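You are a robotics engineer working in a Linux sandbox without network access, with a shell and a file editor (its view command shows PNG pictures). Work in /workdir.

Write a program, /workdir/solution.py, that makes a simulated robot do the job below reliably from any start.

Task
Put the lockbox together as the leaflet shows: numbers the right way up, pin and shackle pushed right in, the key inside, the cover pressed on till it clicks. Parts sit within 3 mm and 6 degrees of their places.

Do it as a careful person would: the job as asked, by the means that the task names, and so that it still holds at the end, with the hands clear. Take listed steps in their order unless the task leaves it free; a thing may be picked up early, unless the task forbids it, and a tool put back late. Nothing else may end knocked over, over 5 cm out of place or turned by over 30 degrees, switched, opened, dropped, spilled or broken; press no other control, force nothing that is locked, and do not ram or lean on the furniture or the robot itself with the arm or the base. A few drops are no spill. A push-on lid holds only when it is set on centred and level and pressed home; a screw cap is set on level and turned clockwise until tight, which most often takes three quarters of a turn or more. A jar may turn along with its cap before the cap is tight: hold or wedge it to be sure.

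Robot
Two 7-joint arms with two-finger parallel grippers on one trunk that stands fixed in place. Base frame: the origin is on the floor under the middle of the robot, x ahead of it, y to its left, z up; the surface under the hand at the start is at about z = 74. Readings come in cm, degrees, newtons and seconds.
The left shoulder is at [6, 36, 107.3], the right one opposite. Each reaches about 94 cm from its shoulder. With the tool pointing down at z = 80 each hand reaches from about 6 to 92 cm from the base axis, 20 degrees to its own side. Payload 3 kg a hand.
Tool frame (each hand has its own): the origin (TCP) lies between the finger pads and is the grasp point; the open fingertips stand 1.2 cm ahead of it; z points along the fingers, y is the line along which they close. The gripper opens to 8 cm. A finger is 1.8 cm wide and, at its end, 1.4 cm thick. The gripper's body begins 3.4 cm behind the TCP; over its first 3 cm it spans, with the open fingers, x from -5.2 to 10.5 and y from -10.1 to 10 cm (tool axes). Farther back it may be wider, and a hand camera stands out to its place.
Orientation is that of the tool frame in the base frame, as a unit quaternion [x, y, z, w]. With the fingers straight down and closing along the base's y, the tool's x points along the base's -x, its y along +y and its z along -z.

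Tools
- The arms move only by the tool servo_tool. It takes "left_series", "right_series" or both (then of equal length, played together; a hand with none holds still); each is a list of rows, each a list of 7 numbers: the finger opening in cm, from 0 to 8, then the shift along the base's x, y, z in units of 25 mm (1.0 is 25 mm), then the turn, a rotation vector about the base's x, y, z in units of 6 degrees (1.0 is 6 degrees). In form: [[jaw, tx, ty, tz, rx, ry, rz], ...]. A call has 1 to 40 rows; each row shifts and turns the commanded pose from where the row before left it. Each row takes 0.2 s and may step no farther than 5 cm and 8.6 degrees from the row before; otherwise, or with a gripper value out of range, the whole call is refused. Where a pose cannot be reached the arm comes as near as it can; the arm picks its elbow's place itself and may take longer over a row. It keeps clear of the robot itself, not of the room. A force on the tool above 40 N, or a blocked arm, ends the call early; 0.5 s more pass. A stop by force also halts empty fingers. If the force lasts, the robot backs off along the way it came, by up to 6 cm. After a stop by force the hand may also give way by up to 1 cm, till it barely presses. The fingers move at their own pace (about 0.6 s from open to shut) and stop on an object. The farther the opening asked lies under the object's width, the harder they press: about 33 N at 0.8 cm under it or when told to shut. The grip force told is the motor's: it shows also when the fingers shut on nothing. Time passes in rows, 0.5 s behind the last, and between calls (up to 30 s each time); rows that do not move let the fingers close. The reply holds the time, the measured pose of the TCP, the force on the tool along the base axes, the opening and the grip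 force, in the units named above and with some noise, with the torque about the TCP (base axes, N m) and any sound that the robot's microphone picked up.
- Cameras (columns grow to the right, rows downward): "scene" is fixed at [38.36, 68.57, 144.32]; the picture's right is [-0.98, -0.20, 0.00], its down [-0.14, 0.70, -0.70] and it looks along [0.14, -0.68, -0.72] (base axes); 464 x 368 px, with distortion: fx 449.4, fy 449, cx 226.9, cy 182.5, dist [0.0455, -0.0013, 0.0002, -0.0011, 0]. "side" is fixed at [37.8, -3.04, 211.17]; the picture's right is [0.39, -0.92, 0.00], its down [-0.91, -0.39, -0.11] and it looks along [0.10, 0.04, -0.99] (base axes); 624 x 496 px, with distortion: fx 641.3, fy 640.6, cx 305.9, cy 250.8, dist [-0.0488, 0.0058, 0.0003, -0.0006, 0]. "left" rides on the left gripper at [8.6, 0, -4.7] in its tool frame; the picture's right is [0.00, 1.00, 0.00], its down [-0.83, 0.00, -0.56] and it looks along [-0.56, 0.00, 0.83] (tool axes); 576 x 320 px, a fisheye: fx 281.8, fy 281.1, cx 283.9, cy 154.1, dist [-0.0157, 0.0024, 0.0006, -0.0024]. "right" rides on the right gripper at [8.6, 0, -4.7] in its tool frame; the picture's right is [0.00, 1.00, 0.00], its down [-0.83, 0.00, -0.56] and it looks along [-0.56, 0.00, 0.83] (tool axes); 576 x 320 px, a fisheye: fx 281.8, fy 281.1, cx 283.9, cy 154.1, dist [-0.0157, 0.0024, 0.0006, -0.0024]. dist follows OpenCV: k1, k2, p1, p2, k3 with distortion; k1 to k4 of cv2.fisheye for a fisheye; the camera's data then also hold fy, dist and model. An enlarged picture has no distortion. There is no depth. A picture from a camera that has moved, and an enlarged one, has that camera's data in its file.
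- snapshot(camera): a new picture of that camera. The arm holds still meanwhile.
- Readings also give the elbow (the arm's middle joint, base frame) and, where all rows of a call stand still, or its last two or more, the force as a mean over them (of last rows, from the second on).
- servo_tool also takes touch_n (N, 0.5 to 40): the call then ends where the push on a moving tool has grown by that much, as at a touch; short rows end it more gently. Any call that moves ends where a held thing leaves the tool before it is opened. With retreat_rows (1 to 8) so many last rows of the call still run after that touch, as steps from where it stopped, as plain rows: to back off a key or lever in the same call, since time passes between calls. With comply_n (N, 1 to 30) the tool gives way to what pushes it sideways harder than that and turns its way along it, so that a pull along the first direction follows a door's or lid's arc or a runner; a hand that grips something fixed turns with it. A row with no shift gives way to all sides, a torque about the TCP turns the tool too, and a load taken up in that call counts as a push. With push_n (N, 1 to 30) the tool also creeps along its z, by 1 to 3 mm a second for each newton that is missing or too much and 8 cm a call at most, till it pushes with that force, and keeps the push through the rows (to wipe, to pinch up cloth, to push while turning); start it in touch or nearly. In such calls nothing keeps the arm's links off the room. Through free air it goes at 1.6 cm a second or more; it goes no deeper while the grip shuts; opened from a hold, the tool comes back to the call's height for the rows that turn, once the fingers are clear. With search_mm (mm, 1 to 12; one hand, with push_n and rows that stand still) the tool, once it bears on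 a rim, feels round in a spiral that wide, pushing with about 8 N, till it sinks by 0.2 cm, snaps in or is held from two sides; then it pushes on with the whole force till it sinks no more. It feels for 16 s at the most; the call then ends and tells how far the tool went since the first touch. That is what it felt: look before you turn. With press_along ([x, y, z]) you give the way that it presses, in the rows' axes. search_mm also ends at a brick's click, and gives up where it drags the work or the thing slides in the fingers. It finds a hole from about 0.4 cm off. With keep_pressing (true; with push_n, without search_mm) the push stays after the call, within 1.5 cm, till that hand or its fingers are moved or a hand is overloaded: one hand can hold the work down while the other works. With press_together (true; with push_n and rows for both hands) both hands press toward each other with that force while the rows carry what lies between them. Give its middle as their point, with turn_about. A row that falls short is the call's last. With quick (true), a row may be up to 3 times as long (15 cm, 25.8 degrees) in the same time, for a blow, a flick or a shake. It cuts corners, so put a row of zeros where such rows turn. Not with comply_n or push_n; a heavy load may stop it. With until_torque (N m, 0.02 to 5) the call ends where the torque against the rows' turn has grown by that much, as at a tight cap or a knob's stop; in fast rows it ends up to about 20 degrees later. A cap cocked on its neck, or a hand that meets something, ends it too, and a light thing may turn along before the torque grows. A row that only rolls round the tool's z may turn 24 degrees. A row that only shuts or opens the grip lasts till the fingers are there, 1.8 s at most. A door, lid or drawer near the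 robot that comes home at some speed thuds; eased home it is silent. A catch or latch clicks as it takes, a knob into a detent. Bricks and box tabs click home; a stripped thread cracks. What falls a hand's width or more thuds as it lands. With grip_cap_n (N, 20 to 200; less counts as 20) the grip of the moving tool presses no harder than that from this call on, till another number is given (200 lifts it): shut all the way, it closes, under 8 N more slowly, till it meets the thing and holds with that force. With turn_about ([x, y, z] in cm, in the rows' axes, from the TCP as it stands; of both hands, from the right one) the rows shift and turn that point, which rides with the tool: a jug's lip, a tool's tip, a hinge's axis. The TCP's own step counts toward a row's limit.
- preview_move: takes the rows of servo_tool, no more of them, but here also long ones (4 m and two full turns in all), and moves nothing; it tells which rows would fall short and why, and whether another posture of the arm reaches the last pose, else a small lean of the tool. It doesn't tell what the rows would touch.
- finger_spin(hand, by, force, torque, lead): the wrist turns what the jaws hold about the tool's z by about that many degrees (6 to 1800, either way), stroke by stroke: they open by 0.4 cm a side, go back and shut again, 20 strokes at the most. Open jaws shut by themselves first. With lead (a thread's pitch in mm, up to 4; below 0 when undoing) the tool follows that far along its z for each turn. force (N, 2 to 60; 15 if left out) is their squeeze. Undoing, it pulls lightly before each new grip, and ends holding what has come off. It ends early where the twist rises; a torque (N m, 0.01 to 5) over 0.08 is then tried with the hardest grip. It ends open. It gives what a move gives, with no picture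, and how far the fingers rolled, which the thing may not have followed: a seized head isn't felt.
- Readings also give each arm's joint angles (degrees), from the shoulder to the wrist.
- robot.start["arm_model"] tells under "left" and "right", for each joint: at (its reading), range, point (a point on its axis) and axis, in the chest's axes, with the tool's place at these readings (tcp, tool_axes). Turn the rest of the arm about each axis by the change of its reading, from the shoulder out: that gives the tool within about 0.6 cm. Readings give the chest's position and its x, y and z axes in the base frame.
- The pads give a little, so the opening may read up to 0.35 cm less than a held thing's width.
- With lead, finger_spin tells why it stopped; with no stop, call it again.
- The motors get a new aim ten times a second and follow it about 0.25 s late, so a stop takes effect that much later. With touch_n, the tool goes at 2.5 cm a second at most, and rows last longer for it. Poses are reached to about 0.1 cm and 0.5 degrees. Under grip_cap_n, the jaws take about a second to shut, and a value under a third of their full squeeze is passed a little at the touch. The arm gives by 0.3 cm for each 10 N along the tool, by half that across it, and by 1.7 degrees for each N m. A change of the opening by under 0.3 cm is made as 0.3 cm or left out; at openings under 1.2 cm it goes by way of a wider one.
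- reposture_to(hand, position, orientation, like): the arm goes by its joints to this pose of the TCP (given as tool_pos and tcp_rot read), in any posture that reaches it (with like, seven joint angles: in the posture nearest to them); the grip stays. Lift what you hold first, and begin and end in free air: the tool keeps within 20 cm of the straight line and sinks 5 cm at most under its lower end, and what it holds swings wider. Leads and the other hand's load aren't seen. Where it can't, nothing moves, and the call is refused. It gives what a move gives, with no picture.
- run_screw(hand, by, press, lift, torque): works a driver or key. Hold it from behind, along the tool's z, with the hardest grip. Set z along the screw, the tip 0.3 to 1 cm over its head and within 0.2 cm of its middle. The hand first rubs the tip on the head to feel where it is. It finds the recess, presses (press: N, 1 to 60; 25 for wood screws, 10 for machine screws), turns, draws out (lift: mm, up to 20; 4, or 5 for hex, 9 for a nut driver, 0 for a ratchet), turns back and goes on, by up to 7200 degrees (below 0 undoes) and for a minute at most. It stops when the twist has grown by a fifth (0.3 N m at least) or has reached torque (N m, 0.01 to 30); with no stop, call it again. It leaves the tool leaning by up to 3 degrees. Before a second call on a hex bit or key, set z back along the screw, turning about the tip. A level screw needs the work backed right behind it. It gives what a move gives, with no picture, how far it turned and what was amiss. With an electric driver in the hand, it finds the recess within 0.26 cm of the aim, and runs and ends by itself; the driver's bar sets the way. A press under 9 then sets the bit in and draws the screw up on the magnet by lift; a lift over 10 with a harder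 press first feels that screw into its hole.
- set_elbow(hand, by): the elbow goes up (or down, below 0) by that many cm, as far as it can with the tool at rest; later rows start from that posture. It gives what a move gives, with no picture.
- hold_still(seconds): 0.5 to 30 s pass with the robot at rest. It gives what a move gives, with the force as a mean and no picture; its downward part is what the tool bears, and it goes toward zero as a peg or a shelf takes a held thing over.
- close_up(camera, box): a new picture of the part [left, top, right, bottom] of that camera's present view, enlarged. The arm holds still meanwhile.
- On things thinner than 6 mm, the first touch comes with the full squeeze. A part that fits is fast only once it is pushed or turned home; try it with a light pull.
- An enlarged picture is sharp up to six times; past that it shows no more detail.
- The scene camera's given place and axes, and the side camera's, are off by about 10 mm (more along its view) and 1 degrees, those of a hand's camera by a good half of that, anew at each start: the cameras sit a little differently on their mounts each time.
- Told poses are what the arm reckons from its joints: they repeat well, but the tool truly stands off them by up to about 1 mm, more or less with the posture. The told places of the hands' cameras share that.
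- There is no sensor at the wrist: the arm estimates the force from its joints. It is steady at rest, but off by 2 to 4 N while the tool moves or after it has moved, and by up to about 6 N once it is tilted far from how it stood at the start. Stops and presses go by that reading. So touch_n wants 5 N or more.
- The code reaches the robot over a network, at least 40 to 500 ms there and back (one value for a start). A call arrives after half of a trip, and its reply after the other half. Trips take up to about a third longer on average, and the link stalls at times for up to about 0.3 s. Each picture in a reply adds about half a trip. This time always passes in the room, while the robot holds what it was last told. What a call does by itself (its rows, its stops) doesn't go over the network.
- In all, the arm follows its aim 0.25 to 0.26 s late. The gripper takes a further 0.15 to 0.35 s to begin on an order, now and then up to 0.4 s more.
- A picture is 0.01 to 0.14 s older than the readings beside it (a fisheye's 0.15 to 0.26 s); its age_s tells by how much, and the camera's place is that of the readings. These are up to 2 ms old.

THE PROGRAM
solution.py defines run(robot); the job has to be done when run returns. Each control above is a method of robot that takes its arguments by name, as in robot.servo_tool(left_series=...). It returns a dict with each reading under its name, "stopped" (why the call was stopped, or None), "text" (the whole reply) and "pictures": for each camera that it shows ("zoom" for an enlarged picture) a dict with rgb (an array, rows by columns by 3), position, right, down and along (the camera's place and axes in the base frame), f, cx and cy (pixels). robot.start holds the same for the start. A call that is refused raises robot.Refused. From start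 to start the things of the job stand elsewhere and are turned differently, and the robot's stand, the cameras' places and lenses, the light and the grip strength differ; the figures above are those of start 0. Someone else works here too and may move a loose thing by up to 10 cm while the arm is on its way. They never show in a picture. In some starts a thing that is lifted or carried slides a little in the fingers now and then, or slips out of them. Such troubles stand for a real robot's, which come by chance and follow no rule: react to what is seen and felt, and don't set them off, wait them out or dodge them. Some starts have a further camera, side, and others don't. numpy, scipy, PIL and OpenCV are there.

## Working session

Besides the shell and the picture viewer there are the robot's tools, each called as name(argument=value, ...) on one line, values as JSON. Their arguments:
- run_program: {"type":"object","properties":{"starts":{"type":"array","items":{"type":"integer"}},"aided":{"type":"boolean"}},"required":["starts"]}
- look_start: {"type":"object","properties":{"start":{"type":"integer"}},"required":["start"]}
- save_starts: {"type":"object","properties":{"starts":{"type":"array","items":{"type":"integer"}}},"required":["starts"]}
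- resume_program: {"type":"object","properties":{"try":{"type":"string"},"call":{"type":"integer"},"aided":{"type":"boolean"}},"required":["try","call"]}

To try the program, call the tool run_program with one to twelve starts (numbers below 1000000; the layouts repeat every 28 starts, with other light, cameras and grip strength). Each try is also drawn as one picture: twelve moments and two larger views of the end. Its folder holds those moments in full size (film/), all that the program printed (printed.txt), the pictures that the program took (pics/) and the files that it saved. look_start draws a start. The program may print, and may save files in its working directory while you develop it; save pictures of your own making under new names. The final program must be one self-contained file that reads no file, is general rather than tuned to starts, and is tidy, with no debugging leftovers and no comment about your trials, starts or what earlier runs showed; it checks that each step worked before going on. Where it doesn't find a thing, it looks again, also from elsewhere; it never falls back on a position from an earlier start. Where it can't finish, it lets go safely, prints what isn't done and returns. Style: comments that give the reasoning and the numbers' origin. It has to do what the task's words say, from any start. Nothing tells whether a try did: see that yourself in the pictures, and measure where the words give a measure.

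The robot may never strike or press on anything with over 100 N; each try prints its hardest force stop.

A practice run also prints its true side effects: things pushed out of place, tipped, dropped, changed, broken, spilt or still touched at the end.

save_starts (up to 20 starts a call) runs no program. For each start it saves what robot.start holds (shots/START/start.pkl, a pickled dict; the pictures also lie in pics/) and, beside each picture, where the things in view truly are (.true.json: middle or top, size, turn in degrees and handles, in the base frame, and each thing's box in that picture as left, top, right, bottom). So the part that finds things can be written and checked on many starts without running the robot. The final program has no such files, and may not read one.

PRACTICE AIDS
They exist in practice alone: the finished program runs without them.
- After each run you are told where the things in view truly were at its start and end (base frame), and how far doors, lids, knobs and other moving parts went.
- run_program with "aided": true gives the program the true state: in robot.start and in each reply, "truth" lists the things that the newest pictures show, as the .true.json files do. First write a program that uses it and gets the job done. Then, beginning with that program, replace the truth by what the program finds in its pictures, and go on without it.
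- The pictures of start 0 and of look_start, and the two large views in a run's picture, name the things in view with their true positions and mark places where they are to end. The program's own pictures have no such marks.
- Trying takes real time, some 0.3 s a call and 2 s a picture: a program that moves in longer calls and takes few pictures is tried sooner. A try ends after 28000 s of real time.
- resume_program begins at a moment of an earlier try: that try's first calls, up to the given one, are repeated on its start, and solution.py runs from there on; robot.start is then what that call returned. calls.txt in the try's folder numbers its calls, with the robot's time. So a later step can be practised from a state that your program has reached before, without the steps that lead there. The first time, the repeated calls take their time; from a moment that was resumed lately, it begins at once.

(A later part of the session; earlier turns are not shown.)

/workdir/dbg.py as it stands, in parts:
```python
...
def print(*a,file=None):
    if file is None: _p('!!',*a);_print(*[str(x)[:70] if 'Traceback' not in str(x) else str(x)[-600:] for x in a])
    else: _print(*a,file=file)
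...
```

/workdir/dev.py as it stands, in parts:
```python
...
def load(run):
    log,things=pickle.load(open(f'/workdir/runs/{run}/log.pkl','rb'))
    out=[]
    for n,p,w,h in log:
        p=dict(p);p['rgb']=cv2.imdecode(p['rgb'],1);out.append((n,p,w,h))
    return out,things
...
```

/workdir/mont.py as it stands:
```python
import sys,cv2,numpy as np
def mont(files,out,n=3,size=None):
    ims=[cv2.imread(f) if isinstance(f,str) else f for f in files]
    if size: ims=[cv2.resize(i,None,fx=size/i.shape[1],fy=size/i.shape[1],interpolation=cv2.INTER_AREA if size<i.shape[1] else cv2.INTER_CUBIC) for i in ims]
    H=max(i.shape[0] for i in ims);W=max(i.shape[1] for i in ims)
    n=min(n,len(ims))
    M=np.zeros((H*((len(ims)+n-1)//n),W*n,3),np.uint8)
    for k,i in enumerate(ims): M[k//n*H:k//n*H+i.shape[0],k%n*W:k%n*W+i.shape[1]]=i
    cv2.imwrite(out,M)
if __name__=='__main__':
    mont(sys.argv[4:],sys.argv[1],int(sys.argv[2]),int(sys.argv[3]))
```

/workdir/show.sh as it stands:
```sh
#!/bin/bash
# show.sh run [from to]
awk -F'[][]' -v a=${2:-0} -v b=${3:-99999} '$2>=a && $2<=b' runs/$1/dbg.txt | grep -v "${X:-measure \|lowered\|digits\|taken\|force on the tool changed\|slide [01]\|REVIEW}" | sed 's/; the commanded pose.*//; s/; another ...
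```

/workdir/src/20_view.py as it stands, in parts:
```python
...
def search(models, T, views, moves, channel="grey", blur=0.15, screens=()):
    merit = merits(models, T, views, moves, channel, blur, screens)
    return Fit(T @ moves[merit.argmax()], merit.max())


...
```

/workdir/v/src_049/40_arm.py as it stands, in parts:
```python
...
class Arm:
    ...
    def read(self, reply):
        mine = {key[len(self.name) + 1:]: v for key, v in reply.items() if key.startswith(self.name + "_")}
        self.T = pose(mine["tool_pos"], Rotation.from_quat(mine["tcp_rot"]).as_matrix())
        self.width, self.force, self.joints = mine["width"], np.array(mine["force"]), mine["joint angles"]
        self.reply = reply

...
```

```bash
cd /workdir; for r in runs/04[3689]_* runs/054_*; do [ -f $r/dbg.txt ] || continue; echo "== $(basename $r) $(grep 'cal right' $r/dbg.txt | head -1 | cut -d' ' -f5- | cut -c1-60)"; awk '/held pin/{h=$0; sub(/.*held pin/,"",h)} /held shackle/{h=""} /slide_home/{ if(h!=""){s=$0; sub(/.*slide_home/,"",s); sub(/\] \[.*/,"]",s); print "   " h " -> " s}}' $r/dbg.txt | head -8; done | cut -c1-130
```

```text
== 043_start43 1.00 [-0.16  0.16  0.44 -0.31  0.44  0.43]
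    0.95 [-0.01  0.01 -0.02 -0.    0.83 -0.2 ] ->  True [-0.06  0.01  0.02 -0.09  0.03 -0.1 ]
== 043_start44 1.00 [ 0.31  0.72 -0.08  0.05  0.12  0.31]
    1.00 [-0.08 -0.02  0.1   0.    0.93  0.33] ->  True [ 0.1   0.12  0.06  0.37  0.16 -0.58]
== 043_start46 1.00 [ 0.26 -0.34 -0.39 -0.18  0.09 -0.27]
    0.96 [ 0.04 -0.   -0.02 -0.    0.39  0.48] ->  True [-0.04  0.02  0.04  0.07 -0.05  0.22]
== 043_start47 0.97 [ 0.1   0.19 -0.92 -0.18 -0.34  0.04]
    0.81 [-0.01 -0.   -0.04  0.    0.05 -0.2 ] ->  True [-0.11  0.09  0.03 -0.22 -0.11  0.16]
== 043_start48 1.00 [ 0.17  0.24 -0.05 -0.26  0.16  0.13]
    0.97 [-0.06 -0.01 -0.01  0.    1.18 -0.16] ->  True [-0.07 -0.07 -0.06  0.2   0.02 -0.35]
== 043_start50 1.00 [-0.37  0.11 -0.38 -0.04  0.42  0.55]
    0.96 [-0.02 -0.    0.04  0.    0.98 -0.16] ->  True [ 0.   -0.01 -0.   -0.29  0.06 -0.24]
== 046_start51 1.00 [-0.17 -0.31 -0.19  0.1  -0.3  -0.07]
    0.95 [ 0.04 -0.01 -0.04  0.    0.76  0.24] ->  True [-0.07  0.03 -0.    0.1  -0.21  0.4 ]
== 046_start52 0.96 [ 0.03 -0.08  1.04  0.15  0.4  -0.44]
    0.96 [ 0.06 -0.01 -0.05 -0.01  0.34  0.54] ->  True [-0.16 -0.14  0.02  0.56  0.04 -0.07]
== 046_start53 0.99 [-0.64  0.25  1.25  0.03  0.1   0.51]
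    0.96 [ 0.19 -0.01  0.06  0.    1.2  -0.53] ->  True [-0.1   0.06 -0.01 -0.08  0.08 -0.06]
== 046_start54 1.00 [ 0.1  -0.01  0.55  0.22 -0.51 -0.23]
    0.94 [-0.    0.    0.01  0.    0.65 -0.25] ->  True [-0.01 -0.01  0.07  0.2  -0.03 -0.01]
== 046_start55 1.00 [ 0.25 -0.29  0.35  0.3   0.17  0.19]
    0.95 [ 0.06 -0.   -0.06  0.    1.03  0.07] ->  True [-0.1  -0.18 -0.03  0.03 -0.23 -0.15]
== 046_start56 0.99 [ 0.21 -0.23  0.48 -0.22 -0.24 -0.4 ]
    0.97 [-0.22 -0.    0.04 -0.    1.37 -0.24] ->  True [ 0.04 -0.15  0.01  0.03 -0.19  0.03]
== 048_start57 1.00 [-0.38  0.2   1.1  -0.09  0.16 -0.03]
    0.96 [-0.    0.   -0.   -0.    0.46 -0.13] ->  True [-0.23 -0.04  0.04  0.02 -0.28  0.29]
== 048_start58 1.00 [-0.1  -0.27 -1.03 -0.22 -0.42 -0.38]
    0.96 [ 0.   -0.   -0.03  0.    0.1   0.  ] ->  True [-0.09  0.2   0.01 -0.19  0.02 -0.38]
== 048_start59 1.00 [-0.61 -0.54 -0.52  0.09 -0.62  0.09]
    0.90 [-0.04  0.01  0.1  -0.    0.64 -0.04] ->  True [ 0.05  0.03  0.02  0.18 -0.05 -0.06]
== 048_start60 1.00 [-0.33 -0.01  0.99  0.28 -0.21 -0.25]
    0.96 [-0.05 -0.    0.03  0.    0.43 -0.26] ->  True [-0.11  0.01  0.1   0.1  -0.52  0.3 ]
== 048_start61 1.00 [ 0.12 -0.58  0.4   0.02  0.4  -0.68]
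    0.94 [ 0.03 -0.01 -0.02  0.    0.78  0.13] ->  True [-0.04 -0.08  0.02 -0.14  0.06 -0.25]
== 048_start80 1.00 [-0.05  0.08  0.33  0.11 -0.22  0.37]
    0.95 [-0.04 -0.01  0.03  0.    0.32 -0.04] ->  True [ 0.01 -0.1  -0.01  0.23 -0.    0.07]
== 049_start62 0.91 [-0.2   0.34  0.19  0.15  0.05  0.  ]
    0.96 [-0.09  0.    0.02 -0.    1.36 -0.03] ->  False [ 7.05  0.05 -0.03 -0.06 -0.25 -0.01]
    0.96 [-0.02  0.    0.04  0.    1.2  -0.1 ] ->  False [ 7.01  0.05  0.06  0.05 -0.28 -0.06]
    0.96 [-0.01 -0.    0.04  0.    1.06  0.05] ->  False [ 6.5   0.06 -0.19 -0.02 -0.14  0.34]
    0.96 [-0.01  0.    0.04  0.    1.8  -0.03] ->  False [6.97 0.08 0.04 0.33 0.21 0.12]
    0.96 [-0.02  0.    0.01  0.    0.61 -0.03] ->  False [ 7.04 -0.08 -0.    0.15 -0.09 -0.09]
    0.96 [-0.01 -0.    0.   -0.    0.62  0.25] ->  False [ 7.03 -0.05  0.28 -0.08 -0.12  0.12]
    0.96 [-0.02 -0.    0.02  0.   -0.4  -0.14] ->  False [ 6.56  0.04 -0.25  0.22 -0.01 -0.06]
    0.96 [-0.1   0.    0.03 -0.    1.61 -0.05] ->  True [-0.02  0.13  0.    0.28 -0.36  0.15]
== 049_start63 1.00 [-0.06 -0.91 -0.43  0.03 -0.06 -0.15]
    0.94 [-0.03  0.    0.   -0.    0.23 -0.03] ->  True [-0.09 -0.1   0.02  0.02  0.02  0.09]
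== 049_start64 1.00 [-0.11  0.14  1.38 -0.55  0.07 -0.15]
    0.99 [ 0.05 -0.01 -0.09 -0.    1.68  0.46] ->  False [ 6.42  0.02  0.07 -0.21  0.18 -0.  ]
    0.93 [-0.   -0.    0.    0.    0.62 -0.2 ] ->  False [ 6.44 -0.03  0.2  -0.13  0.08  0.16]
    0.94 [ 0.    0.    0.   -0.   -0.08 -0.05] ->  False [ 6.43  0.03 -0.11 -0.03  0.04 -0.24]
    0.93 [-0.01 -0.   -0.    0.    1.59 -0.19] ->  False [6.5  0.17 0.04 0.07 0.04 0.21]
    0.92 [-0.01  0.    0.01 -0.    0.51 -0.48] ->  False [ 4.2  -0.22 -0.06  0.08 -0.33  0.12]
    0.95 [ 0.01 -0.01 -0.03  0.    1.13  0.03] ->  True [-0.22 -0.04 -0.02 -0.05  0.08  0.16]
== 049_start65 0.95 [-0.01 -0.39  0.52  0.03 -0.1   0.33]
    0.96 [-0.07 -0.01  0.    0.    0.83  0.29] ->  True [ 0.   -0.12 -0.05  0.04 -0.11 -0.24]
== 049_start66 1.00 [-0.71 -0.19  1.53 -0.06 -0.28  0.53]
    0.94 [-0.01 -0.   -0.01  0.    1.1  -0.09] ->  True [-0.1  -0.04 -0.09 -0.35 -0.39  0.26]
== 049_start67 0.99 [ 0.24 -0.06  0.49 -0.08 -0.4  -0.08]
    0.96 [-0.1  -0.01 -0.02  0.    0.45  0.15] ->  True [-0.06  0.19 -0.   -0.13 -0.32 -0.02]
== 054_start120 0.93 [ 0.2  -0.38  1.14  0.47 -0.24 -0.37]
    0.96 [-0.05  0.   -0.03 -0.    1.95 -0.11] ->  False [ 7.24  0.13  0.06  0.2  -0.13 -0.08]
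    0.96 [-0.01 -0.01  0.06 -0.01 -4.46  0.37] ->  True [-0.12 -0.06  0.13  0.02  0.13 -0.11]
== 054_start133 0.94 [ 0.61  0.56  0.1   0.05 -0.16  0.07]
    0.95 [-0.12 -0.01  0.06  0.    1.36  0.01] ->  True [ 0.1   0.14  0.07  0.13 -0.12  0.06]
== 054_start136 0.91 [-0.21  0.01  0.42  0.37 -0.22  0.18]
    0.95 [-0.04  0.   -0.01  0.    1.55 -0.2 ] ->  True [-0.03  0.01  0.04 -0.04 -0.02  0.25]
== 054_start140 1.00 [ 0.29 -0.17 -1.03 -0.3  -0.03  0.54]
    0.96 [ 0.07 -0.01 -0.02  0.01  3.78  0.37] ->  False [ 7.5   0.01  0.05  0.27 -0.17 -0.18]
    0.97 [ 0.01 -0.   -0.03 -0.01  4.03 -0.14] ->  False [ 7.38  0.    0.23 -0.07  0.07 -0.22]
    0.99 [-0.04  0.    0.03 -0.   -1.33 -0.08] ->  False [ 7.43  0.04 -0.15 -0.21 -0.46  0.25]
    0.96 [ 0.    0.   -0.01 -0.   -0.76 -0.05] ->  False [ 7.41  0.18  0.04  0.28 -0.    0.07]
    0.96 [-0.02  0.    0.   -0.    0.42 -0.  ] ->  False [ 7.45 -0.15  0.06  0.1  -0.23  0.26]
    0.96 [-0.02 -0.    0.    0.    0.36  0.02] ->  True [-0.11 -0.11  0.28  0.02 -0.37 -0.02]
    0.96 [ 0.13 -0.   -0.07 -0.    5.51 -0.05] ->  False [ 7.37  0.05  0.08  0.05 -0.03  0.25]
    0.98 [ 0.01 -0.    0.02  0.   -0.62  0.35] ->  False [ 7.32  0.05  0.27  0.26 -0.12 -0.29]
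== 054_start147 0.98 [ 0.05  0.6   0.26  0.46 -0.5   0.31]
    0.95 [-0.04  0.    0.03 -0.    0.7   0.07] ->  True [ 0.05  0.05 -0.05 -0.33 -0.02  0.07]
== 054_start62 0.88 [-0.2   0.33  0.19  0.13  0.05  0.01]
    0.96 [-0.11  0.    0.02  0.    1.43 -0.2 ] ->  True [ 0.01  0.05 -0.03 -0.19 -0.08 -0.13]
```

```bash
cd /workdir; ls runs/054_start140 | grep -v "^n[0-9]\|^map" ; cat runs/054_start140/printed.txt | tail -30; X="digits\|taken\|REVIEW\|force on the tool changed\|lowered\|held pin\|slide [01]\|review wheel" W=190 ./show.sh 054_start140 514 1500 | grep -v "measure case 0.[2-5]"
```

```text
calls.txt
dbg.txt
film
film.png
joints.pkl
log.pkl
pics
printed.txt
solution.py
the right hand has lost what it held; looking again
the right hand has lost what it held; looking again
the right hand has lost what it held; looking again
the pin doesn't go in; looking again
the case isn't where it was seen; looking again
the case is nowhere that a hand could take it
not done: pin, shackle, key, cover
[514] 721s    stop stopped in row 17 (right hand): the held thing left the tool
[514] 725s !! the right hand has lost what it held; looking again
[575] 793s   measure case 0.82 [-0.29 -0.09  0.06 -0.14]
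[576] 793s   review shackle False 
[580] 793s   review pin True [ 0.35  0.07  0.   -0.04  0.07 -1.5 ]
[585] 799s   measure case 0.89 [-0.28 -0.1   0.03 -0.17]
[586] 799s   review shackle False 
[589] 804s   measure case 0.86 [-0.19 -0.19  0.02 -0.25]
[590] 804s   review shackle False 
[590] 804s SURVEY case(30.1 -1.6 -31) cover(53.4 33.1 -178) key(45.5 4.3 173) shackle(64.1 2.3 -59)
[590] 804s PLAN shackle : shackle at [64.1  2.3] -59, right arm, cost 0.4 (grip 0 lean 0) 
[593] 820s   measure shackle 0.89 [ 0.14  0.2  -0.02 -0.99]
[597] 823s   measure shackle 0.96 [ 0.    0.01 -0.01 -0.14]
[607] 834s    stop stopped in row 11 (right hand): the held thing left the tool
[607] 837s !! the right hand has lost what it held; looking again
[682] 930s   measure case 0.82 [-0.29 -0.08  0.05 -0.05]
[683] 930s   review shackle False 
[687] 930s   review pin False [0.46 0.   0.23 0.   5.03 0.  ]
[692] 936s   measure case 0.89 [-0.32 -0.1   0.03 -0.  ]
[693] 936s   review shackle False 
[694] 936s   review pin False [0.46 0.   0.23 0.   5.03 0.  ]
[699] 943s   measure case 0.85 [-0.21 -0.2   0.03 -0.06]
[700] 943s   review shackle False 
[701] 943s   review pin False [ 0.46 -0.07  0.23  0.05  5.02  1.5 ]
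[701] 943s SURVEY case(30.1 -1.6 -31) pin(31.3 -2.1 -30) cover(53.0 33.1 -177) key(45.0 4.3 173) shackle(54.1 8.2 -59)
[701] 943s PLAN pin : pin at [31.3 -2.1] -30, left arm, cost 0.1 (grip 0 lean 8) 
[710] 971s   measure pin 1.00 [-0.24  0.02  0.02 -1.83]
[714] 975s   measure pin 1.00 [-0.08 -0.04  0.05  0.31]
[733] 1000s   measure case 0.83 [-0.2  -0.1  -0.1  -0.06]
[742] 1013s   slide_home False [ 7.37  0.05  0.08  0.05 -0.03  0.25] [ 4.8 -2.6  2.3]
[749] 1020s   measure case 0.82 [ 0.02  0.02 -0.09  0.2 ]
[758] 1032s   slide_home False [ 7.32  0.05  0.27  0.26 -0.12 -0.29] [ 5.1 -3.6  0.6]
[766] 1040s   measure case 0.84 [-0.01  0.04 -0.11  0.45]
[773] 1050s   slide_home False [ 7.36  0.06 -0.06  0.25  0.12  0.17] [ 3.  -2.9  1.9]
[780] 1057s   measure case 0.86 [ 0.05  0.03 -0.08  0.26]
[787] 1067s   slide_home False [ 7.32  0.22  0.06  0.11 -0.17 -0.17] [ 4.6 -3.6  1. ]
[796] 1076s   measure case 0.86 [ 0.06  0.04 -0.1   0.45]
[803] 1086s   slide_home False [ 7.32 -0.09  0.01  0.09 -0.03 -0.08] [ 5.1 -3.2  1.1]
[812] 1095s   measure case 0.82 [ 0.03 -0.02 -0.11  0.19]
[821] 1107s   slide_home False [ 7.32 -0.07  0.37  0.03 -0.32  0.1 ] [ 5.9 -3.1  0.3]
[829] 1114s   measure case 0.83 [ 0.02  0.04 -0.1  -0.25]
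[836] 1125s   slide_home False [ 7.35  0.12 -0.36 -0.11 -0.2   0.12] [ 4.7 -1.6  1.4]
[839] 1129s !! the pin doesn't go in; looking again
[912] 1222s   measure case 0.67 [-0.32 -0.14  0.08 -0.38]
[913] 1222s   review pin False 
[921] 1227s   measure case 1.00 [-0.93 -0.05  0.01 -0.48]
[922] 1227s   review pin False 
[930] 1234s   measure case 0.90 [-0.81 -0.2   0.02 -0.36]
[931] 1234s   review pin False 
[931] 1234s SURVEY case(26.5 0.8 -29) cover(53.1 33.0 -176) key(45.1 4.3 173) pin(38.7 -6.7 -32) shackle(53.7 8.3 -58)
[931] 1234s PLAN pin : pin at [38.7 -6.7] -32, left arm, cost 0.2 (grip 0 lean 0) 
[940] 1268s   measure pin 0.99 [ 0.11  0.12 -0.01  0.53]
[944] 1272s   measure pin 0.97 [-0.05 -0.    0.   -0.  ]
[957] 1286s   measure case 0.81 [-0.85 -0.1  -0.13 -0.34]
[964] 1297s   slide_home False [ 7.15  0.08  0.15 -0.19  0.02 -0.18] [ 5.3 -2.5  1.2]
[973] 1305s   measure case 0.80 [-0.    0.02 -0.13  0.3 ]
[982] 1317s   slide_home False [ 7.38  0.08  0.34 -0.03 -0.31 -0.12] [ 6.5 -2.6  1.8]
[990] 1325s   measure case 0.76 [ 0.02 -0.03 -0.12  0.72]
[999] 1337s   slide_home False [ 7.47  0.04 -0.08  0.23 -0.02 -0.29] [ 6.3 -2.7  1.8]
[1008] 1346s   measure case 0.74 [ 0.04 -0.07 -0.08  1.77]
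[1015] 1357s   slide_home False [ 7.48  0.15  0.1  -0.   -0.28  0.09] [ 5.5 -2.1  1.5]
[1023] 1364s   measure case 0.67 [ 0.15 -0.03 -0.12  0.82]
[1031] 1376s   slide_home False [ 7.99 -0.18  0.17  0.1  -0.18  0.01] [ 4.8 -2.   0.5]
[1039] 1384s   measure case 0.18 [-0.56 -0.13 -0.07  0.07]
[1039] 1384s !! the case isn't where it was seen; looking again
[1053] 1413s   unwound left [-9.4, -49.0, -11.0, 164.6, -9.0, 63.9, -12.8]
[1104] 1464s SURVEY
[1156] 1521s SURVEY
[1220] 1596s SURVEY
[1296] 1693s SURVEY
[1372] 1788s SURVEY
[1377] 1799s   unwound right [-9.0, -48.8, -11.2, 164.5, -9.3, 64.2, -12.5]
[1412] 1846s   unwound left [-9.5, -49.0, -11.0, 164.8, -9.0, 63.8, -12.7]
[1414] 1846s    stop  ['heard: thud, thud, thud, thud']
[1415] 1849s    stop  ['heard: thud']
[1443] 1878s SURVEY
[1496] 1938s SURVEY
[1496] 1938s !! the case is nowhere that a hand could take it
[1499] 1947s !! not done: pin, shackle, key, cover
[1499] 1947s real 1097s pics 278
```

```bash
cd /workdir; R=runs/054_start140; python3 mont.py v/a.png 3 520 $R/n381_held.jpg $R/n382_case.jpg $R/n391_slide.jpg $R/n487_case.jpg $R/n488_review.jpg $R/n921_case.jpg; ls $R/n91[0-9]* $R/n92[0-9]*
```

```text
runs/054_start140/n912_case.jpg
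runs/054_start140/n913_review.jpg
runs/054_start140/n914_review.jpg
runs/054_start140/n915_review.jpg
runs/054_start140/n916_review.jpg
runs/054_start140/n921_case.jpg
runs/054_start140/n922_review.jpg
runs/054_start140/n923_review.jpg
runs/054_start140/n924_review.jpg
runs/054_start140/n925_review.jpg
```

View /workdir/v/a.png

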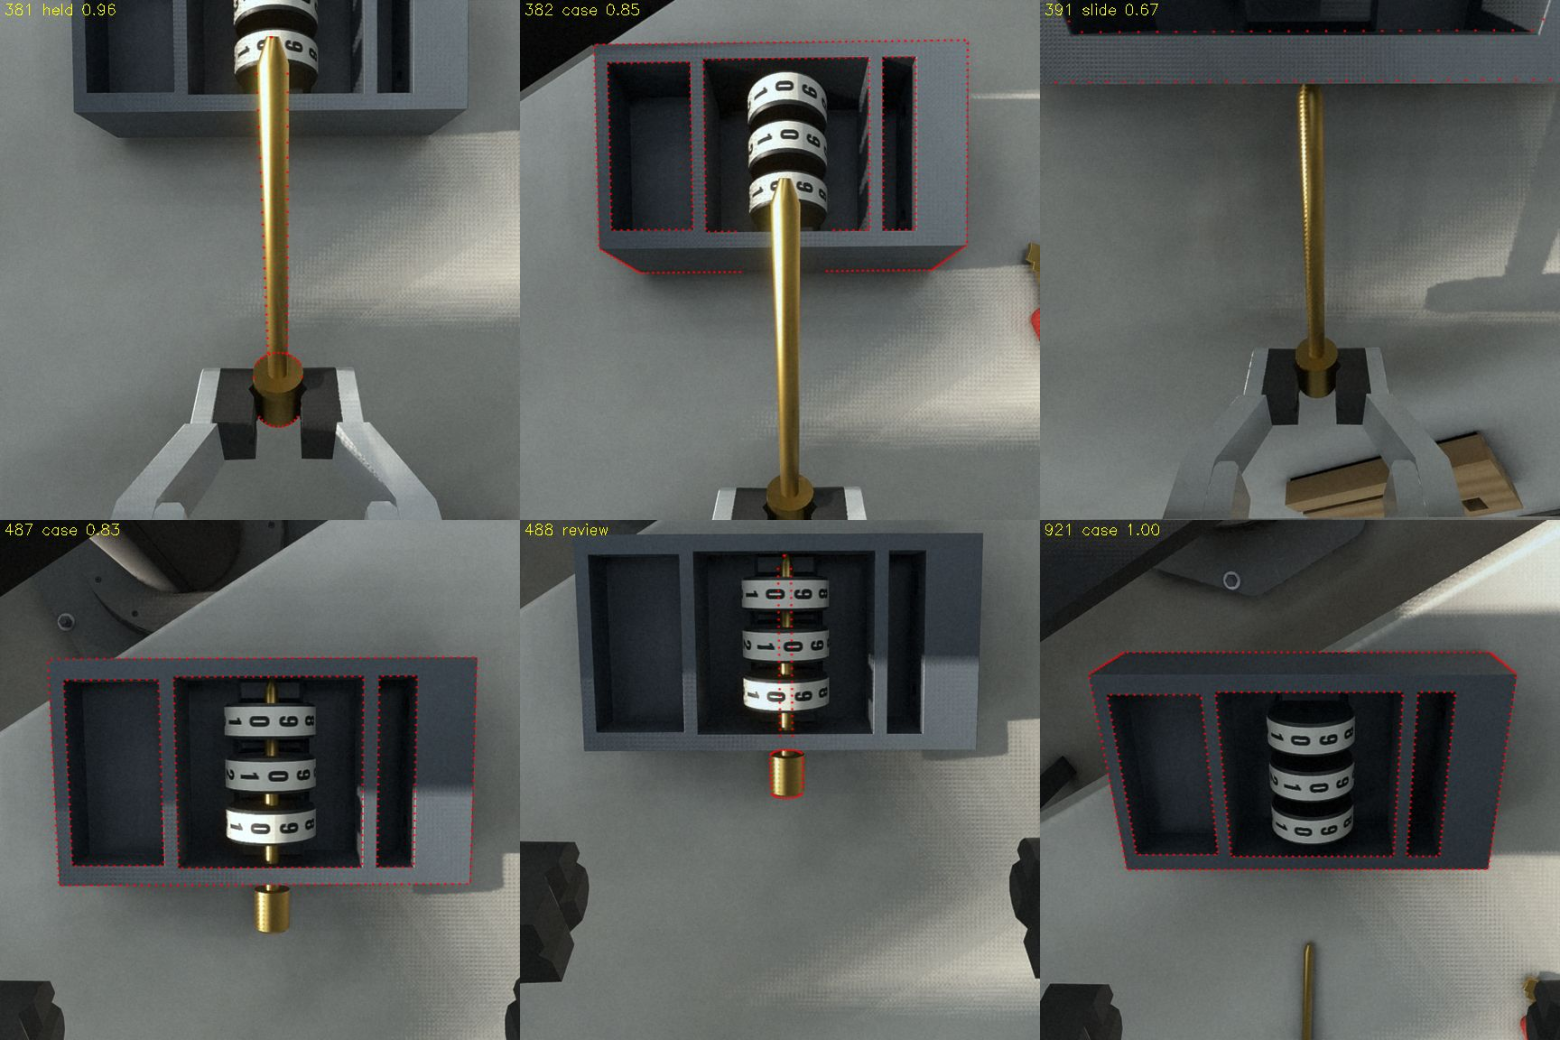

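```bash
cd /workdir; cat resume.py; sed -n 378,392p runs/054_start140/calls.txt | cut -c1-200; cat t2.py; python3 - <<'E'
import json,glob
f=sorted(glob.glob('shots/140/pics/*.true.json'))[0]
for t in json.load(open(f)) if isinstance(json.load(open(f)),list) else json.load(open(f))['things']: print(t)
E
```

```text
# ===== resume prelude =====
RES=('043_start46',4,['case','wheel','pin','shackle'])
_init0=Job.__init__
def _init(job,robot):
    run,done,handled=RES
    robot.start=_pk.load(open('/workdir/shots/%s/start.pkl'%run.split('start')[1],'rb'))
    _init0(job,robot);r=robot.hold_still(seconds=.5)
    for l in open('/workdir/runs/%s/dbg.txt'%run):
        if ' cal ' in l:
            a=job.arms[l.split()[3]=='right'];a.mount=a.told_mount@as_pose(np.array(l.split('[')[2].split(']')[0].split(),float));a.calibration=1
        if 's table ' in l: job.table,job.felt=float(l.split()[3]),True
    for a in job.arms: a.read(r);a.jaw=min(8,max(0,a.width))
    job.done=STEPS[:done];job.handled={p for p in (CASE,WHEEL,PIN,SHACKLE,KEY,COVER) if p.name in handled}
Job.__init__=_init
378 564.3 s servo_tool
379 565.3 s servo_tool
380 566.4 s servo_tool
381 566.5 s close_up
382 566.7 s close_up
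383 569.0 s servo_tool
384 570.2 s servo_tool
385 571.2 s servo_tool
386 573.3 s servo_tool
387 574.3 s servo_tool
388 575.3 s servo_tool
389 576.3 s servo_tool
390 579.0 s servo_tool
391 579.1 s close_up
392 581.0 s servo_tool
from dev import *
def logs(run):
    L=pickle.load(open(f'runs/{run}/log.pkl','rb'));P=sorted(glob.glob(f'runs/{run}/pics/*_zoom.json'),key=lambda f:int(f.split('/')[-1].split('_')[0]))
    def view(no,corr):
        f=P[no-1];p=json.load(open(f));p['rgb']=cv2.imread(f[:-4]+'png')[:,:,::-1].copy();return View(p,*corr) if isinstance(corr,tuple) else oldview(p,corr)
    return L,view
{'name': 'lockbox case', 'centre': [60.7, 0.2, 75.9], 'size': [7.8, 14.4, 3.8], 'yaw': 89.0, 'tilt': 0, 'foot_top_z': [74.0, 77.8], 'box': [71, -16, 189, 128]}
{'name': 'number wheel', 'centre': [49.8, -18.0, 75.5], 'size': [1.2, 3.1, 3.1], 'yaw': -166.0, 'tilt': 0, 'foot_top_z': [74.0, 77.1], 'box': [8, -10, 38, 20]}
{'name': 'number wheel', 'centre': [44.5, -7.4, 75.5], 'size': [1.2, 3.1, 3.1], 'yaw': -142.0, 'tilt': 0, 'foot_top_z': [74.0, 77.1], 'box': [51, -79, 95, -36]}
{'name': 'number wheel', 'centre': [57.9, 15.0, 75.5], 'size': [1.2, 3.1, 3.1], 'yaw': -71.0, 'tilt': 0, 'foot_top_z': [74.0, 77.1], 'box': [250, 6, 274, 39]}
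{'name': 'axle pin', 'centre': [59.7, -18.5, 75.5], 'size': [9.1, 1.3, 1.3], 'yaw': -91.0, 'tilt': 0, 'foot_top_z': [74.8, 76.1], 'box': [13, 60, 52, 81]}
{'name': 'steel shackle', 'centre': [76.9, -18.9, 76.2], 'size': [5.7, 9.0, 1.0], 'yaw': -68.0, 'tilt': 0, 'foot_top_z': [75.7, 76.8], 'box': [40, 144, 80, 192]}
{'name': 'door key', 'centre': [45.2, 4.3, 74.5], 'size': [5.6, 2.6, 1.0], 'yaw': 174.0, 'tilt': 0, 'foot_top_z': [74.0, 75.0], 'box': [142, -107, 188, -50]}
{'name': 'lockbox cover', 'centre': [53.1, 33.0, 76.2], 'size': [7.8, 14.4, 3.1], 'yaw': -178.0, 'tilt': 14, 'foot_top_z': [72.9, 79.5], 'box': [367, -55, 500, 48]}
{'name': 'leaflet', 'centre': [85.3, 12.0, 87.3], 'size': [42.0, 19.3, 26.5], 'yaw': -89.0, 'tilt': 0, 'foot_top_z': [74.0, 100.5], 'box': [67, 159, 435, 349]}
{'name': 'cover rest block', 'centre': [54.1, 27.2, 75.2], 'size': [9.2, 12.0, 2.4], 'yaw': -91.0, 'tilt': 0, 'foot_top_z': [74.0, 76.4], 'box': [325, -70, 457, 61]}
{'name': 'wheel holder', 'centre': [62.6, -14.4, 74.8], 'size': [14.0, 9.6, 1.6], 'yaw': -91.0, 'tilt': 0, 'foot_top_z': [74.0, 75.6], 'box': [11, 34, 111, 124]}
{'name': 'shackle block', 'centre': [75.6, -19.4, 74.9], 'size': [7.2, 6.8, 1.8], 'yaw': -68.0, 'tilt': 0, 'foot_top_z': [74.0, 75.8], 'box': [39, 135, 86, 184]}
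```

```bash
cd /workdir; cp solution.py v/solution_054.py; cat > probe.py <<'E'
def run(robot):
    r=robot.hold_still(seconds=.5)
    for h in ('left','right'): print(h,r[h+'_tool_pos'],r[h+'_tcp_rot'],r[h+'_width'])
    r=robot.snapshot(camera='right')
    for t in r['truth']:
        if 'pin' in t['name'] or 'case' in t['name'] or 'wheel' in t['name']: print(t)
E
cp probe.py solution.py
```

```text
(no output)
```

resume_program(try="054_start140", call=388, aided=true)

```text
start 140: the program ran to its end; ended at 577 s after 2 calls; force stops 1, the hardest at 40 N; side effects: lockbox pin is still touched; picture: runs/055_start140/film.png
truly, at the start (base frame, cm): lockbox case middle [60.7, 0.2, 75.9], turned 89.0 degrees; number wheel middle [49.8, -18.0, 75.5], turned -166.0 degrees; number wheel middle [44.5, -7.4, 75.5], turned -142.0 degrees; number wheel middle [57.9, 15.0, 75.5], turned -71.0 degrees; axle pin middle [59.7, -18.5, 75.5], turned -91.0 degrees; steel shackle middle [76.9, -18.9, 76.2], turned -68.0 degrees; door key middle [45.2, 4.3, 74.5], turned 174.0 degrees; lockbox cover middle [53.1, 33.0, 76.2], turned -178.0 degrees; leaflet middle [85.3, 12.0, 87.3], turned -89.0 degrees; cover rest block middle [54.1, 27.2, 75.2], turned -91.0 degrees; wheel holder middle [62.6, -14.4, 74.8], turned -91.0 degrees; shackle block middle [75.6, -19.4, 74.9], turned -68.0 degrees
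truly, at the end (base frame, cm): lockbox case middle [33.9, -4.0, 75.9], turned -32.0 degrees; number wheel middle [35.6, -4.8, 76.8], turned -32.0 degrees; number wheel middle [34.0, -3.8, 76.9], turned -32.0 degrees; number wheel middle [32.5, -2.9, 76.9], turned -32.0 degrees; axle pin middle [41.8, -8.6, 76.7], turned -32.0 degrees; steel shackle middle [76.9, -18.9, 76.2], turned -68.0 degrees; door key middle [45.2, 4.3, 74.5], turned 174.0 degrees; lockbox cover middle [53.1, 33.0, 76.2], turned -178.0 degrees; wheel holder middle [62.6, -14.4, 74.8], turned -91.0 degrees; shackle block middle [75.6, -19.4, 74.9], turned -68.0 degrees; cover rest block middle [54.1, 27.2, 75.2], turned -91.0 degrees
left [33.0, 46.03, 103.96] [0.0, 1.0, -0.002, -0.002] 8.01
right [45.32, -10.71, 77.61] [0.27, 0.963, -0.002, 0.002] 1.19
{'name': 'lockbox case', 'centre': [33.9, -4.0, 75.9], 'size': [7.8, 14.4, 3.8], 'yaw': -32.0, 'tilt': 0, 'foot_top_z': [74.0, 77.8]}
{'name': 'number wheel', 'centre': [35.6, -4.8, 76.8], 'size': [1.2, 3.1, 3.1], 'yaw': -32.0, 'tilt': 12, 'foot_top_z': [75.0, 78.7]}
{'name': 'number wheel', 'centre': [34.0, -3.8, 76.9], 'size': [1.2, 3.1, 3.1], 'yaw': -32.0, 'tilt': 4, 'foot_top_z': [75.2, 78.5]}
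{'name': 'number wheel', 'centre': [32.5, -2.9, 76.9], 'size': [1.2, 3.1, 3.1], 'yaw': -32.0, 'tilt': 3, 'foot_top_z': [75.3, 78.5]}
{'name': 'axle pin', 'centre': [41.8, -8.6, 76.7], 'size': [9.1, 1.3, 1.3], 'yaw': -32.0, 'tilt': 18, 'foot_top_z': [75.6, 77.8]}
{'name': 'wheel holder', 'centre': [62.6, -14.4, 74.8], 'size': [14.0, 9.6, 1.6], 'yaw': -91.0, 'tilt': 0, 'foot_top_z': [74.0, 75.6]}
```

```bash
cd /workdir; python3 - <<'E'
import glob,re
import numpy as np
from collections import Counter
n=Counter()
for r in sorted(glob.glob('runs/0[345]*')):
    try: L=open(r+'/dbg.txt').read().split('\n')
    except: continue
    first=False
    for l in L:
        if 'taken' in l: first=True
        m=re.search(r'held (\w+) ([\d.]+) \[(.*)\]',l)
        if m and first:
            first=False
            v=np.array(m[3].split(),float);n[m[1]]+=1
            if abs(v[:3]).max()>0.22 or abs(v[3:]).max()>2.2: print(r[5:],l.split()[0],m[1],m[2],v)
print(n)
E
```

```text
033_start0 [316] wheel 0.57 [ 0.19  0.01  0.03 -0.    5.48  0.21]
034_start2 [357] cover 1.00 [ 0.02 -0.    0.58  0.3   0.26 -0.08]
034_start5 [170] wheel 0.78 [ 0.18  0.   -0.28 -0.03  7.11 -0.55]
038_start4 [121] wheel 0.67 [ 0.14 -0.01 -0.06  0.    4.89 -0.05]
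038_start8 [294] wheel 0.93 [ 0.   -0.01  0.62  0.   -0.58  0.05]
038_start9 [608] cover 0.99 [ 0.02  0.01  0.35  0.21 -0.16  0.05]
041_start0 [2071] shackle 0.87 [-0.26 -0.01  0.01 -0.   -0.17 -0.02]
041_start0 [2174] shackle 0.84 [-0.45 -0.01  0.02 -0.18  0.09 -0.33]
041_start6 [726] pin 0.99 [ 0.02 -0.01  0.02  0.   -2.32  0.22]
042_start11 [621] cover 0.86 [-0.18 -0.    0.67  0.48 -1.42  0.05]
042_start12 [555] shackle 0.90 [-0.29 -0.01 -0.02 -0.19  0.02  0.23]
042_start12 [738] cover 0.77 [0.07 0.   0.55 0.48 1.28 0.  ]
042_start21 [156] wheel 0.87 [0.61 0.   0.05 0.   0.17 0.05]
043_start47 [272] shackle 0.80 [ 0.03 -0.07  0.14 -3.65 -0.74 -0.19]
043_start47 [487] cover 0.98 [-0.   -0.03  0.39 -0.29  0.05 -0.04]
043_start50 [588] cover 0.87 [ 0.05 -0.02  0.44 -0.52 -0.57 -0.12]
049_start62 [972] shackle 0.53 [-0.07  0.   -0.18  2.61  2.95 -0.48]
049_start62 [1416] shackle 0.44 [-0.59 -0.03  0.26 -4.94  0.51  0.16]
049_start65 [389] shackle 0.90 [ 0.05  0.05  0.18  4.06 -1.79 -0.01]
049_start66 [559] cover 0.96 [ 0.08  0.01  0.48  0.34  0.77 -0.09]
049_start67 [352] wheel 0.94 [ 0.02 -0.    0.28  0.   -0.45  0.01]
054_start120 [498] shackle 0.98 [-0.04  0.03  0.12  2.68 -1.19  0.13]
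054_start133 [1780] shackle 0.34 [ -0.64   0.04  -0.41  -0.68 -12.89  -0.45]
054_start140 [381] pin 0.96 [ 0.07 -0.01 -0.02  0.01  3.78  0.37]
054_start140 [732] pin 0.96 [ 0.13 -0.   -0.07 -0.    5.51 -0.05]
054_start140 [956] pin 0.95 [ 0.11 -0.   -0.08 -0.    5.25 -0.07]
Counter({'wheel': 159, 'shackle': 69, 'pin': 55, 'cover': 43, 'key': 42})
```

```bash
cd /workdir; R=runs/054_start140; python3 mont.py v/a.png 3 520 $R/n467_case.jpg $R/n476_slide.jpg $R/n478_slide.jpg $R/n480_slide.jpg $R/n482_slide.jpg $R/n497_review.jpg; for r in runs/04[3689]_* runs/054_*; do [ -f $r/dbg.txt ] || continue; echo "$(basename $r) pin: $(grep 'review pin .*\[ *[-0-9]' $r/dbg.txt | sed 's/.*review pin [A-Za-z]* *\[//' | awk '{printf "%s ",$1}' | cut -c1-60) sh: $(grep 'review shackle .*\[ *[-0-9]' $r/dbg.txt | sed 's/.*review shackle [A-Za-z]* *\[//' | awk '{printf "%s ",$2}'| cut -c1-60)"; done
```

```text
043_start43 pin: -0.05 -0.05  sh: 0.05 0.05 
043_start44 pin: -0.05 -0.05  sh: 0.24 0.24 
043_start46 pin: -0.05 -0.05  sh: 0.05 -0.05 
043_start47 pin: -0.05 -0.05  sh: 0.53 0.05 0.05 
043_start48 pin: -0.05 -0.05  sh: 0.24 0.24 
043_start50 pin: -0.05 -0.05  sh: 0.15 0.24 
046_start51 pin: -0.05 -0.05 -0.05  sh: 0.24 0.24 
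046_start52 pin: -0.05 -0.05 -0.05 -0.05 -0.15 -0.05 -0.05 -0.05  sh: 0.05 -0.05 -0.05 0.05 0.05 0.05 0.05 
046_start53 pin: -0.05 -0.05 -0.05  sh: 0.24 0.24 
046_start54 pin: -0.05 -0.05 -0.05 -0.05  sh: -0.05 0.24 0.05 
046_start55 pin: -0.05 -0.05 -0.05  sh: 0.05 0.05 
046_start56 pin: -0.05 -0.05 -0.05  sh: 0.24 0.24 
048_start57 pin: -0.05 -0.05 -0.05 -0.05 -0.05  sh: 0.24 0.24 0.24 0.25 
048_start58 pin: -0.05 -0.05 -0.05  sh: 0.24 0.24 
048_start59 pin: -0.05 -0.05 -0.05 -0.05  sh: 0.24 -0.05 
048_start60 pin: -0.05 -0.05 -0.05 -0.05 -0.05  sh: 0.24 0.24 
048_start61 pin: -0.05 -0.05 -0.05  sh: 0.05 0.05 
048_start80 pin: -0.05 -0.05 -0.05  sh: 0.24 0.24 
049_start62 pin: -0.05 -0.05 -0.05 -0.05 -0.05 -0.05 -0.05 -0.05 -0.05 -0.05  sh: 
049_start63 pin: -0.05 -0.05 -0.05  sh: 0.05 0.05 
049_start64 pin: -0.05 -0.15 -0.05  sh: 0.24 0.24 
049_start65 pin: -0.05 0.06 -0.05 -0.15 -0.05 -0.05 0.06 -0.05 -0.05  sh: 0.25 0.24 0.24 0.05 0.24 0.24 
049_start66 pin: -0.05 -0.05 -0.05 -0.05  sh: 0.24 0.24 0.24 
049_start67 pin: -0.05 -0.05 -0.05  sh: 0.24 0.24 
054_start120 pin: -0.05 0.06 -0.05 -0.05 0.06 -0.05  sh: 0.05 0.05 
054_start133 pin: -0.05 -0.05 -0.05 -0.05 -0.05 -0.05 -0.05 -0.05 0.06 -0.05 - sh: 0.54 0.15 0.54 0.15 0.91 0.75 0.75 1. 0.75 0.73 0.73 0.75 0.
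054_start136 pin: -0.05 -0.05 -0.05 -0.05 -0.05  sh: -0.05 0.24 0.05 0.05 
054_start140 pin: 0.45 0.35 0.35 0.46 0.46 0.46  sh: 
054_start147 pin: -0.05 -0.05 -0.05  sh: 0.05 0.05 
054_start62 pin: -0.05 -0.05 -0.05  sh: 0.05 0.05 
```

View /workdir/v/a.png

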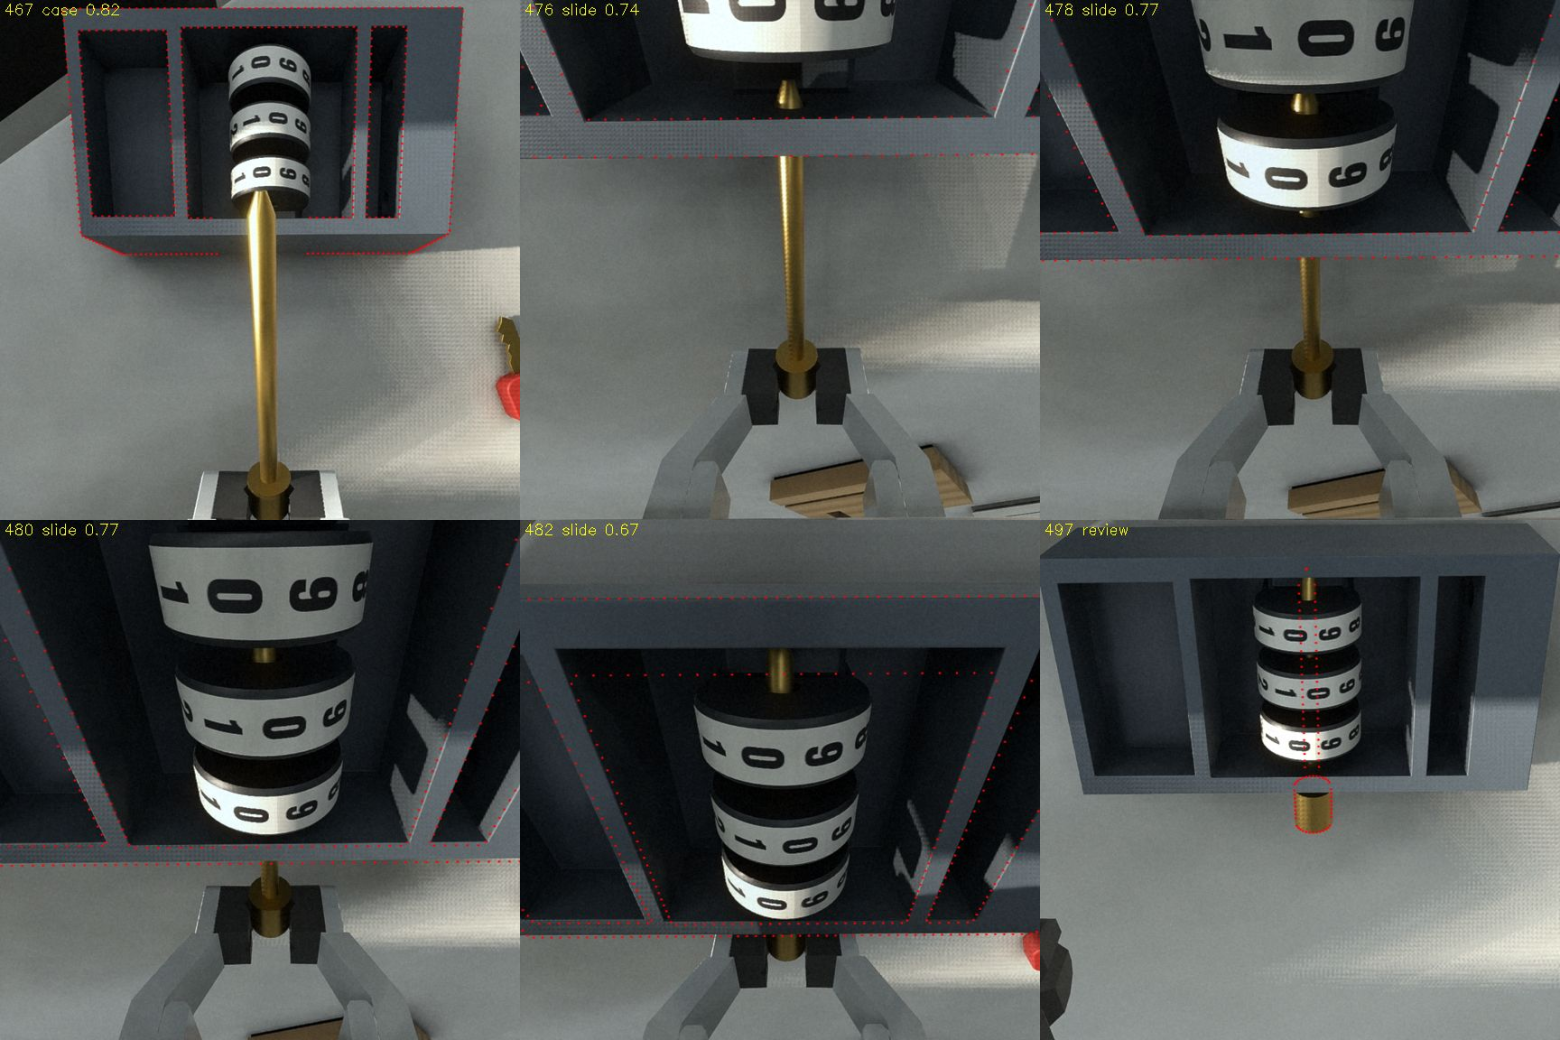

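```bash
cd /workdir; grep "review shackle" runs/054_start133/dbg.txt | cut -c1-90 | head -40; grep "review shackle" runs/048_start57/dbg.txt runs/048_start61/dbg.txt runs/043_start47/dbg.txt runs/046_start54/dbg.txt| cut -c1-120
```

```text
[312] 553s   review shackle False [-0.05  0.54 -0.18 -5.47  0.05  1.5 ]
[322] 562s   review shackle True [-0.04  0.15 -0.09 -3.67  0.03  1.5 ]
[363] 617s   review shackle False [-0.05  0.54 -0.18 -5.47  0.05  1.5 ]
[369] 627s   review shackle True [-0.04  0.15 -0.09 -3.67  0.03  1.5 ]
[440] 728s   review shackle False [ -0.06   0.91  -0.4  -10.27   0.08   1.5 ]
[447] 738s   review shackle False [-0.11  0.75 -0.01 -0.37  0.13  3.  ]
[452] 745s   review shackle False [-0.11  0.75 -0.01 -0.37  0.13  3.  ]
[504] 845s   review shackle False [ -0.06   1.    -0.5  -12.22   0.08   1.5 ]
[515] 855s   review shackle False [-0.11  0.75 -0.07 -1.87  0.13  3.  ]
[521] 864s   review shackle False [-0.11  0.73 -0.23 -6.37  0.13  3.  ]
[578] 950s   review shackle False [-0.11  0.73 -0.28 -7.87  0.13  3.  ]
[589] 959s   review shackle False [-0.11  0.75 -0.07 -1.87  0.13  3.  ]
[595] 968s   review shackle False [-0.11  0.84 -0.2  -5.32  0.14  3.  ]
[643] 1050s   review shackle False [ -0.12   0.99  -0.5  -12.22   0.16   3.  ]
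[652] 1057s   review shackle False [-0.11  0.75 -0.07 -1.87  0.13  3.  ]
[657] 1064s   review shackle False [-0.11  0.74 -0.17 -4.87  0.13  3.  ]
[711] 1147s   review shackle False [ -0.12   0.99  -0.5  -12.22   0.16   3.  ]
[721] 1155s   review shackle False [-0.11  0.75 -0.07 -1.87  0.13  3.  ]
[732] 1176s   review shackle False [-0.11  0.84 -0.2  -5.32  0.14  3.  ]
[783] 1260s   review shackle False [-0.05  0.54 -0.18 -5.47  0.05  1.5 ]
[793] 1269s   review shackle False [-0.05  0.55 -0.08 -2.47  0.05  1.5 ]
[799] 1277s   review shackle False [-0.05  0.45 -0.06 -2.02  0.05  1.5 ]
[863] 1378s   review shackle False [-0.05  0.45 -0.11 -3.52  0.05  1.5 ]
[874] 1388s   review shackle True [-0.04  0.05 -0.04 -1.72  0.02  1.5 ]
[957] 1526s   review shackle False [-0.05  0.54 -0.13 -3.97  0.05  1.5 ]
[964] 1536s   review shackle False [-0.05  0.65 -0.05 -1.42  0.06  1.5 ]
[970] 1544s   review shackle False [-0.05  0.54 -0.13 -3.97  0.05  1.5 ]
[1085] 1748s   review shackle False 
[1096] 1757s   review shackle False 
[1100] 1763s   review shackle False 
[1158] 1867s   review shackle False 
[1168] 1876s   review shackle False 
[1173] 1883s   review shackle False 
[1243] 2019s   review shackle False 
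[1253] 2027s   review shackle False 
[1257] 2033s   review shackle False 
[1333] 2167s   review shackle False 
[1345] 2185s   review shackle False 
[1351] 2198s   review shackle False 
[1394] 2291s   review shackle False [ 0.14  1.42 -0.41 -8.56 -0.18 -3.  ]
runs/048_start57/dbg.txt:[381] 558s   review shackle True [ 0.04  0.24 -0.15 -5.62 -0.03 -1.5 ]
runs/048_start57/dbg.txt:[443] 621s   review shackle True [ 0.04  0.24 -0.15 -5.62 -0.03 -1.5 ]
runs/048_start57/dbg.txt:[525] 724s   review shackle True [ 0.04  0.24 -0.15 -5.62 -0.03 -1.5 ]
runs/048_start57/dbg.txt:[564] 778s   review shackle True [ 0.    0.25 -0.11 -4.13  0.   -0.  ]
runs/048_start61/dbg.txt:[339] 476s   review shackle True [-0.    0.05 -0.04 -1.73  0.   -0.  ]
runs/048_start61/dbg.txt:[387] 537s   review shackle True [-0.    0.05 -0.04 -1.73  0.   -0.  ]
runs/043_start47/dbg.txt:[328] 517s   review shackle False 
runs/043_start47/dbg.txt:[334] 523s   review shackle False 
runs/043_start47/dbg.txt:[340] 530s   review shackle False 
runs/043_start47/dbg.txt:[419] 671s   review shackle False [ 0.05  0.53 -0.27 -8.47 -0.05 -1.5 ]
runs/043_start47/dbg.txt:[425] 676s   review shackle True [ 0.    0.05 -0.04 -1.73  0.   -0.  ]
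runs/043_start47/dbg.txt:[467] 734s   review shackle True [ 0.04  0.05 -0.04 -1.72 -0.02 -1.5 ]
runs/046_start54/dbg.txt:[281] 409s   review shackle True [-0.   -0.05  0.    0.23 -0.    0.  ]
runs/046_start54/dbg.txt:[348] 490s   review shackle True [ 0.04  0.24 -0.15 -5.62 -0.03 -1.5 ]
runs/046_start54/dbg.txt:[394] 564s   review shackle True [ 0.    0.05 -0.08 -3.22 -0.   -0.  ]
```

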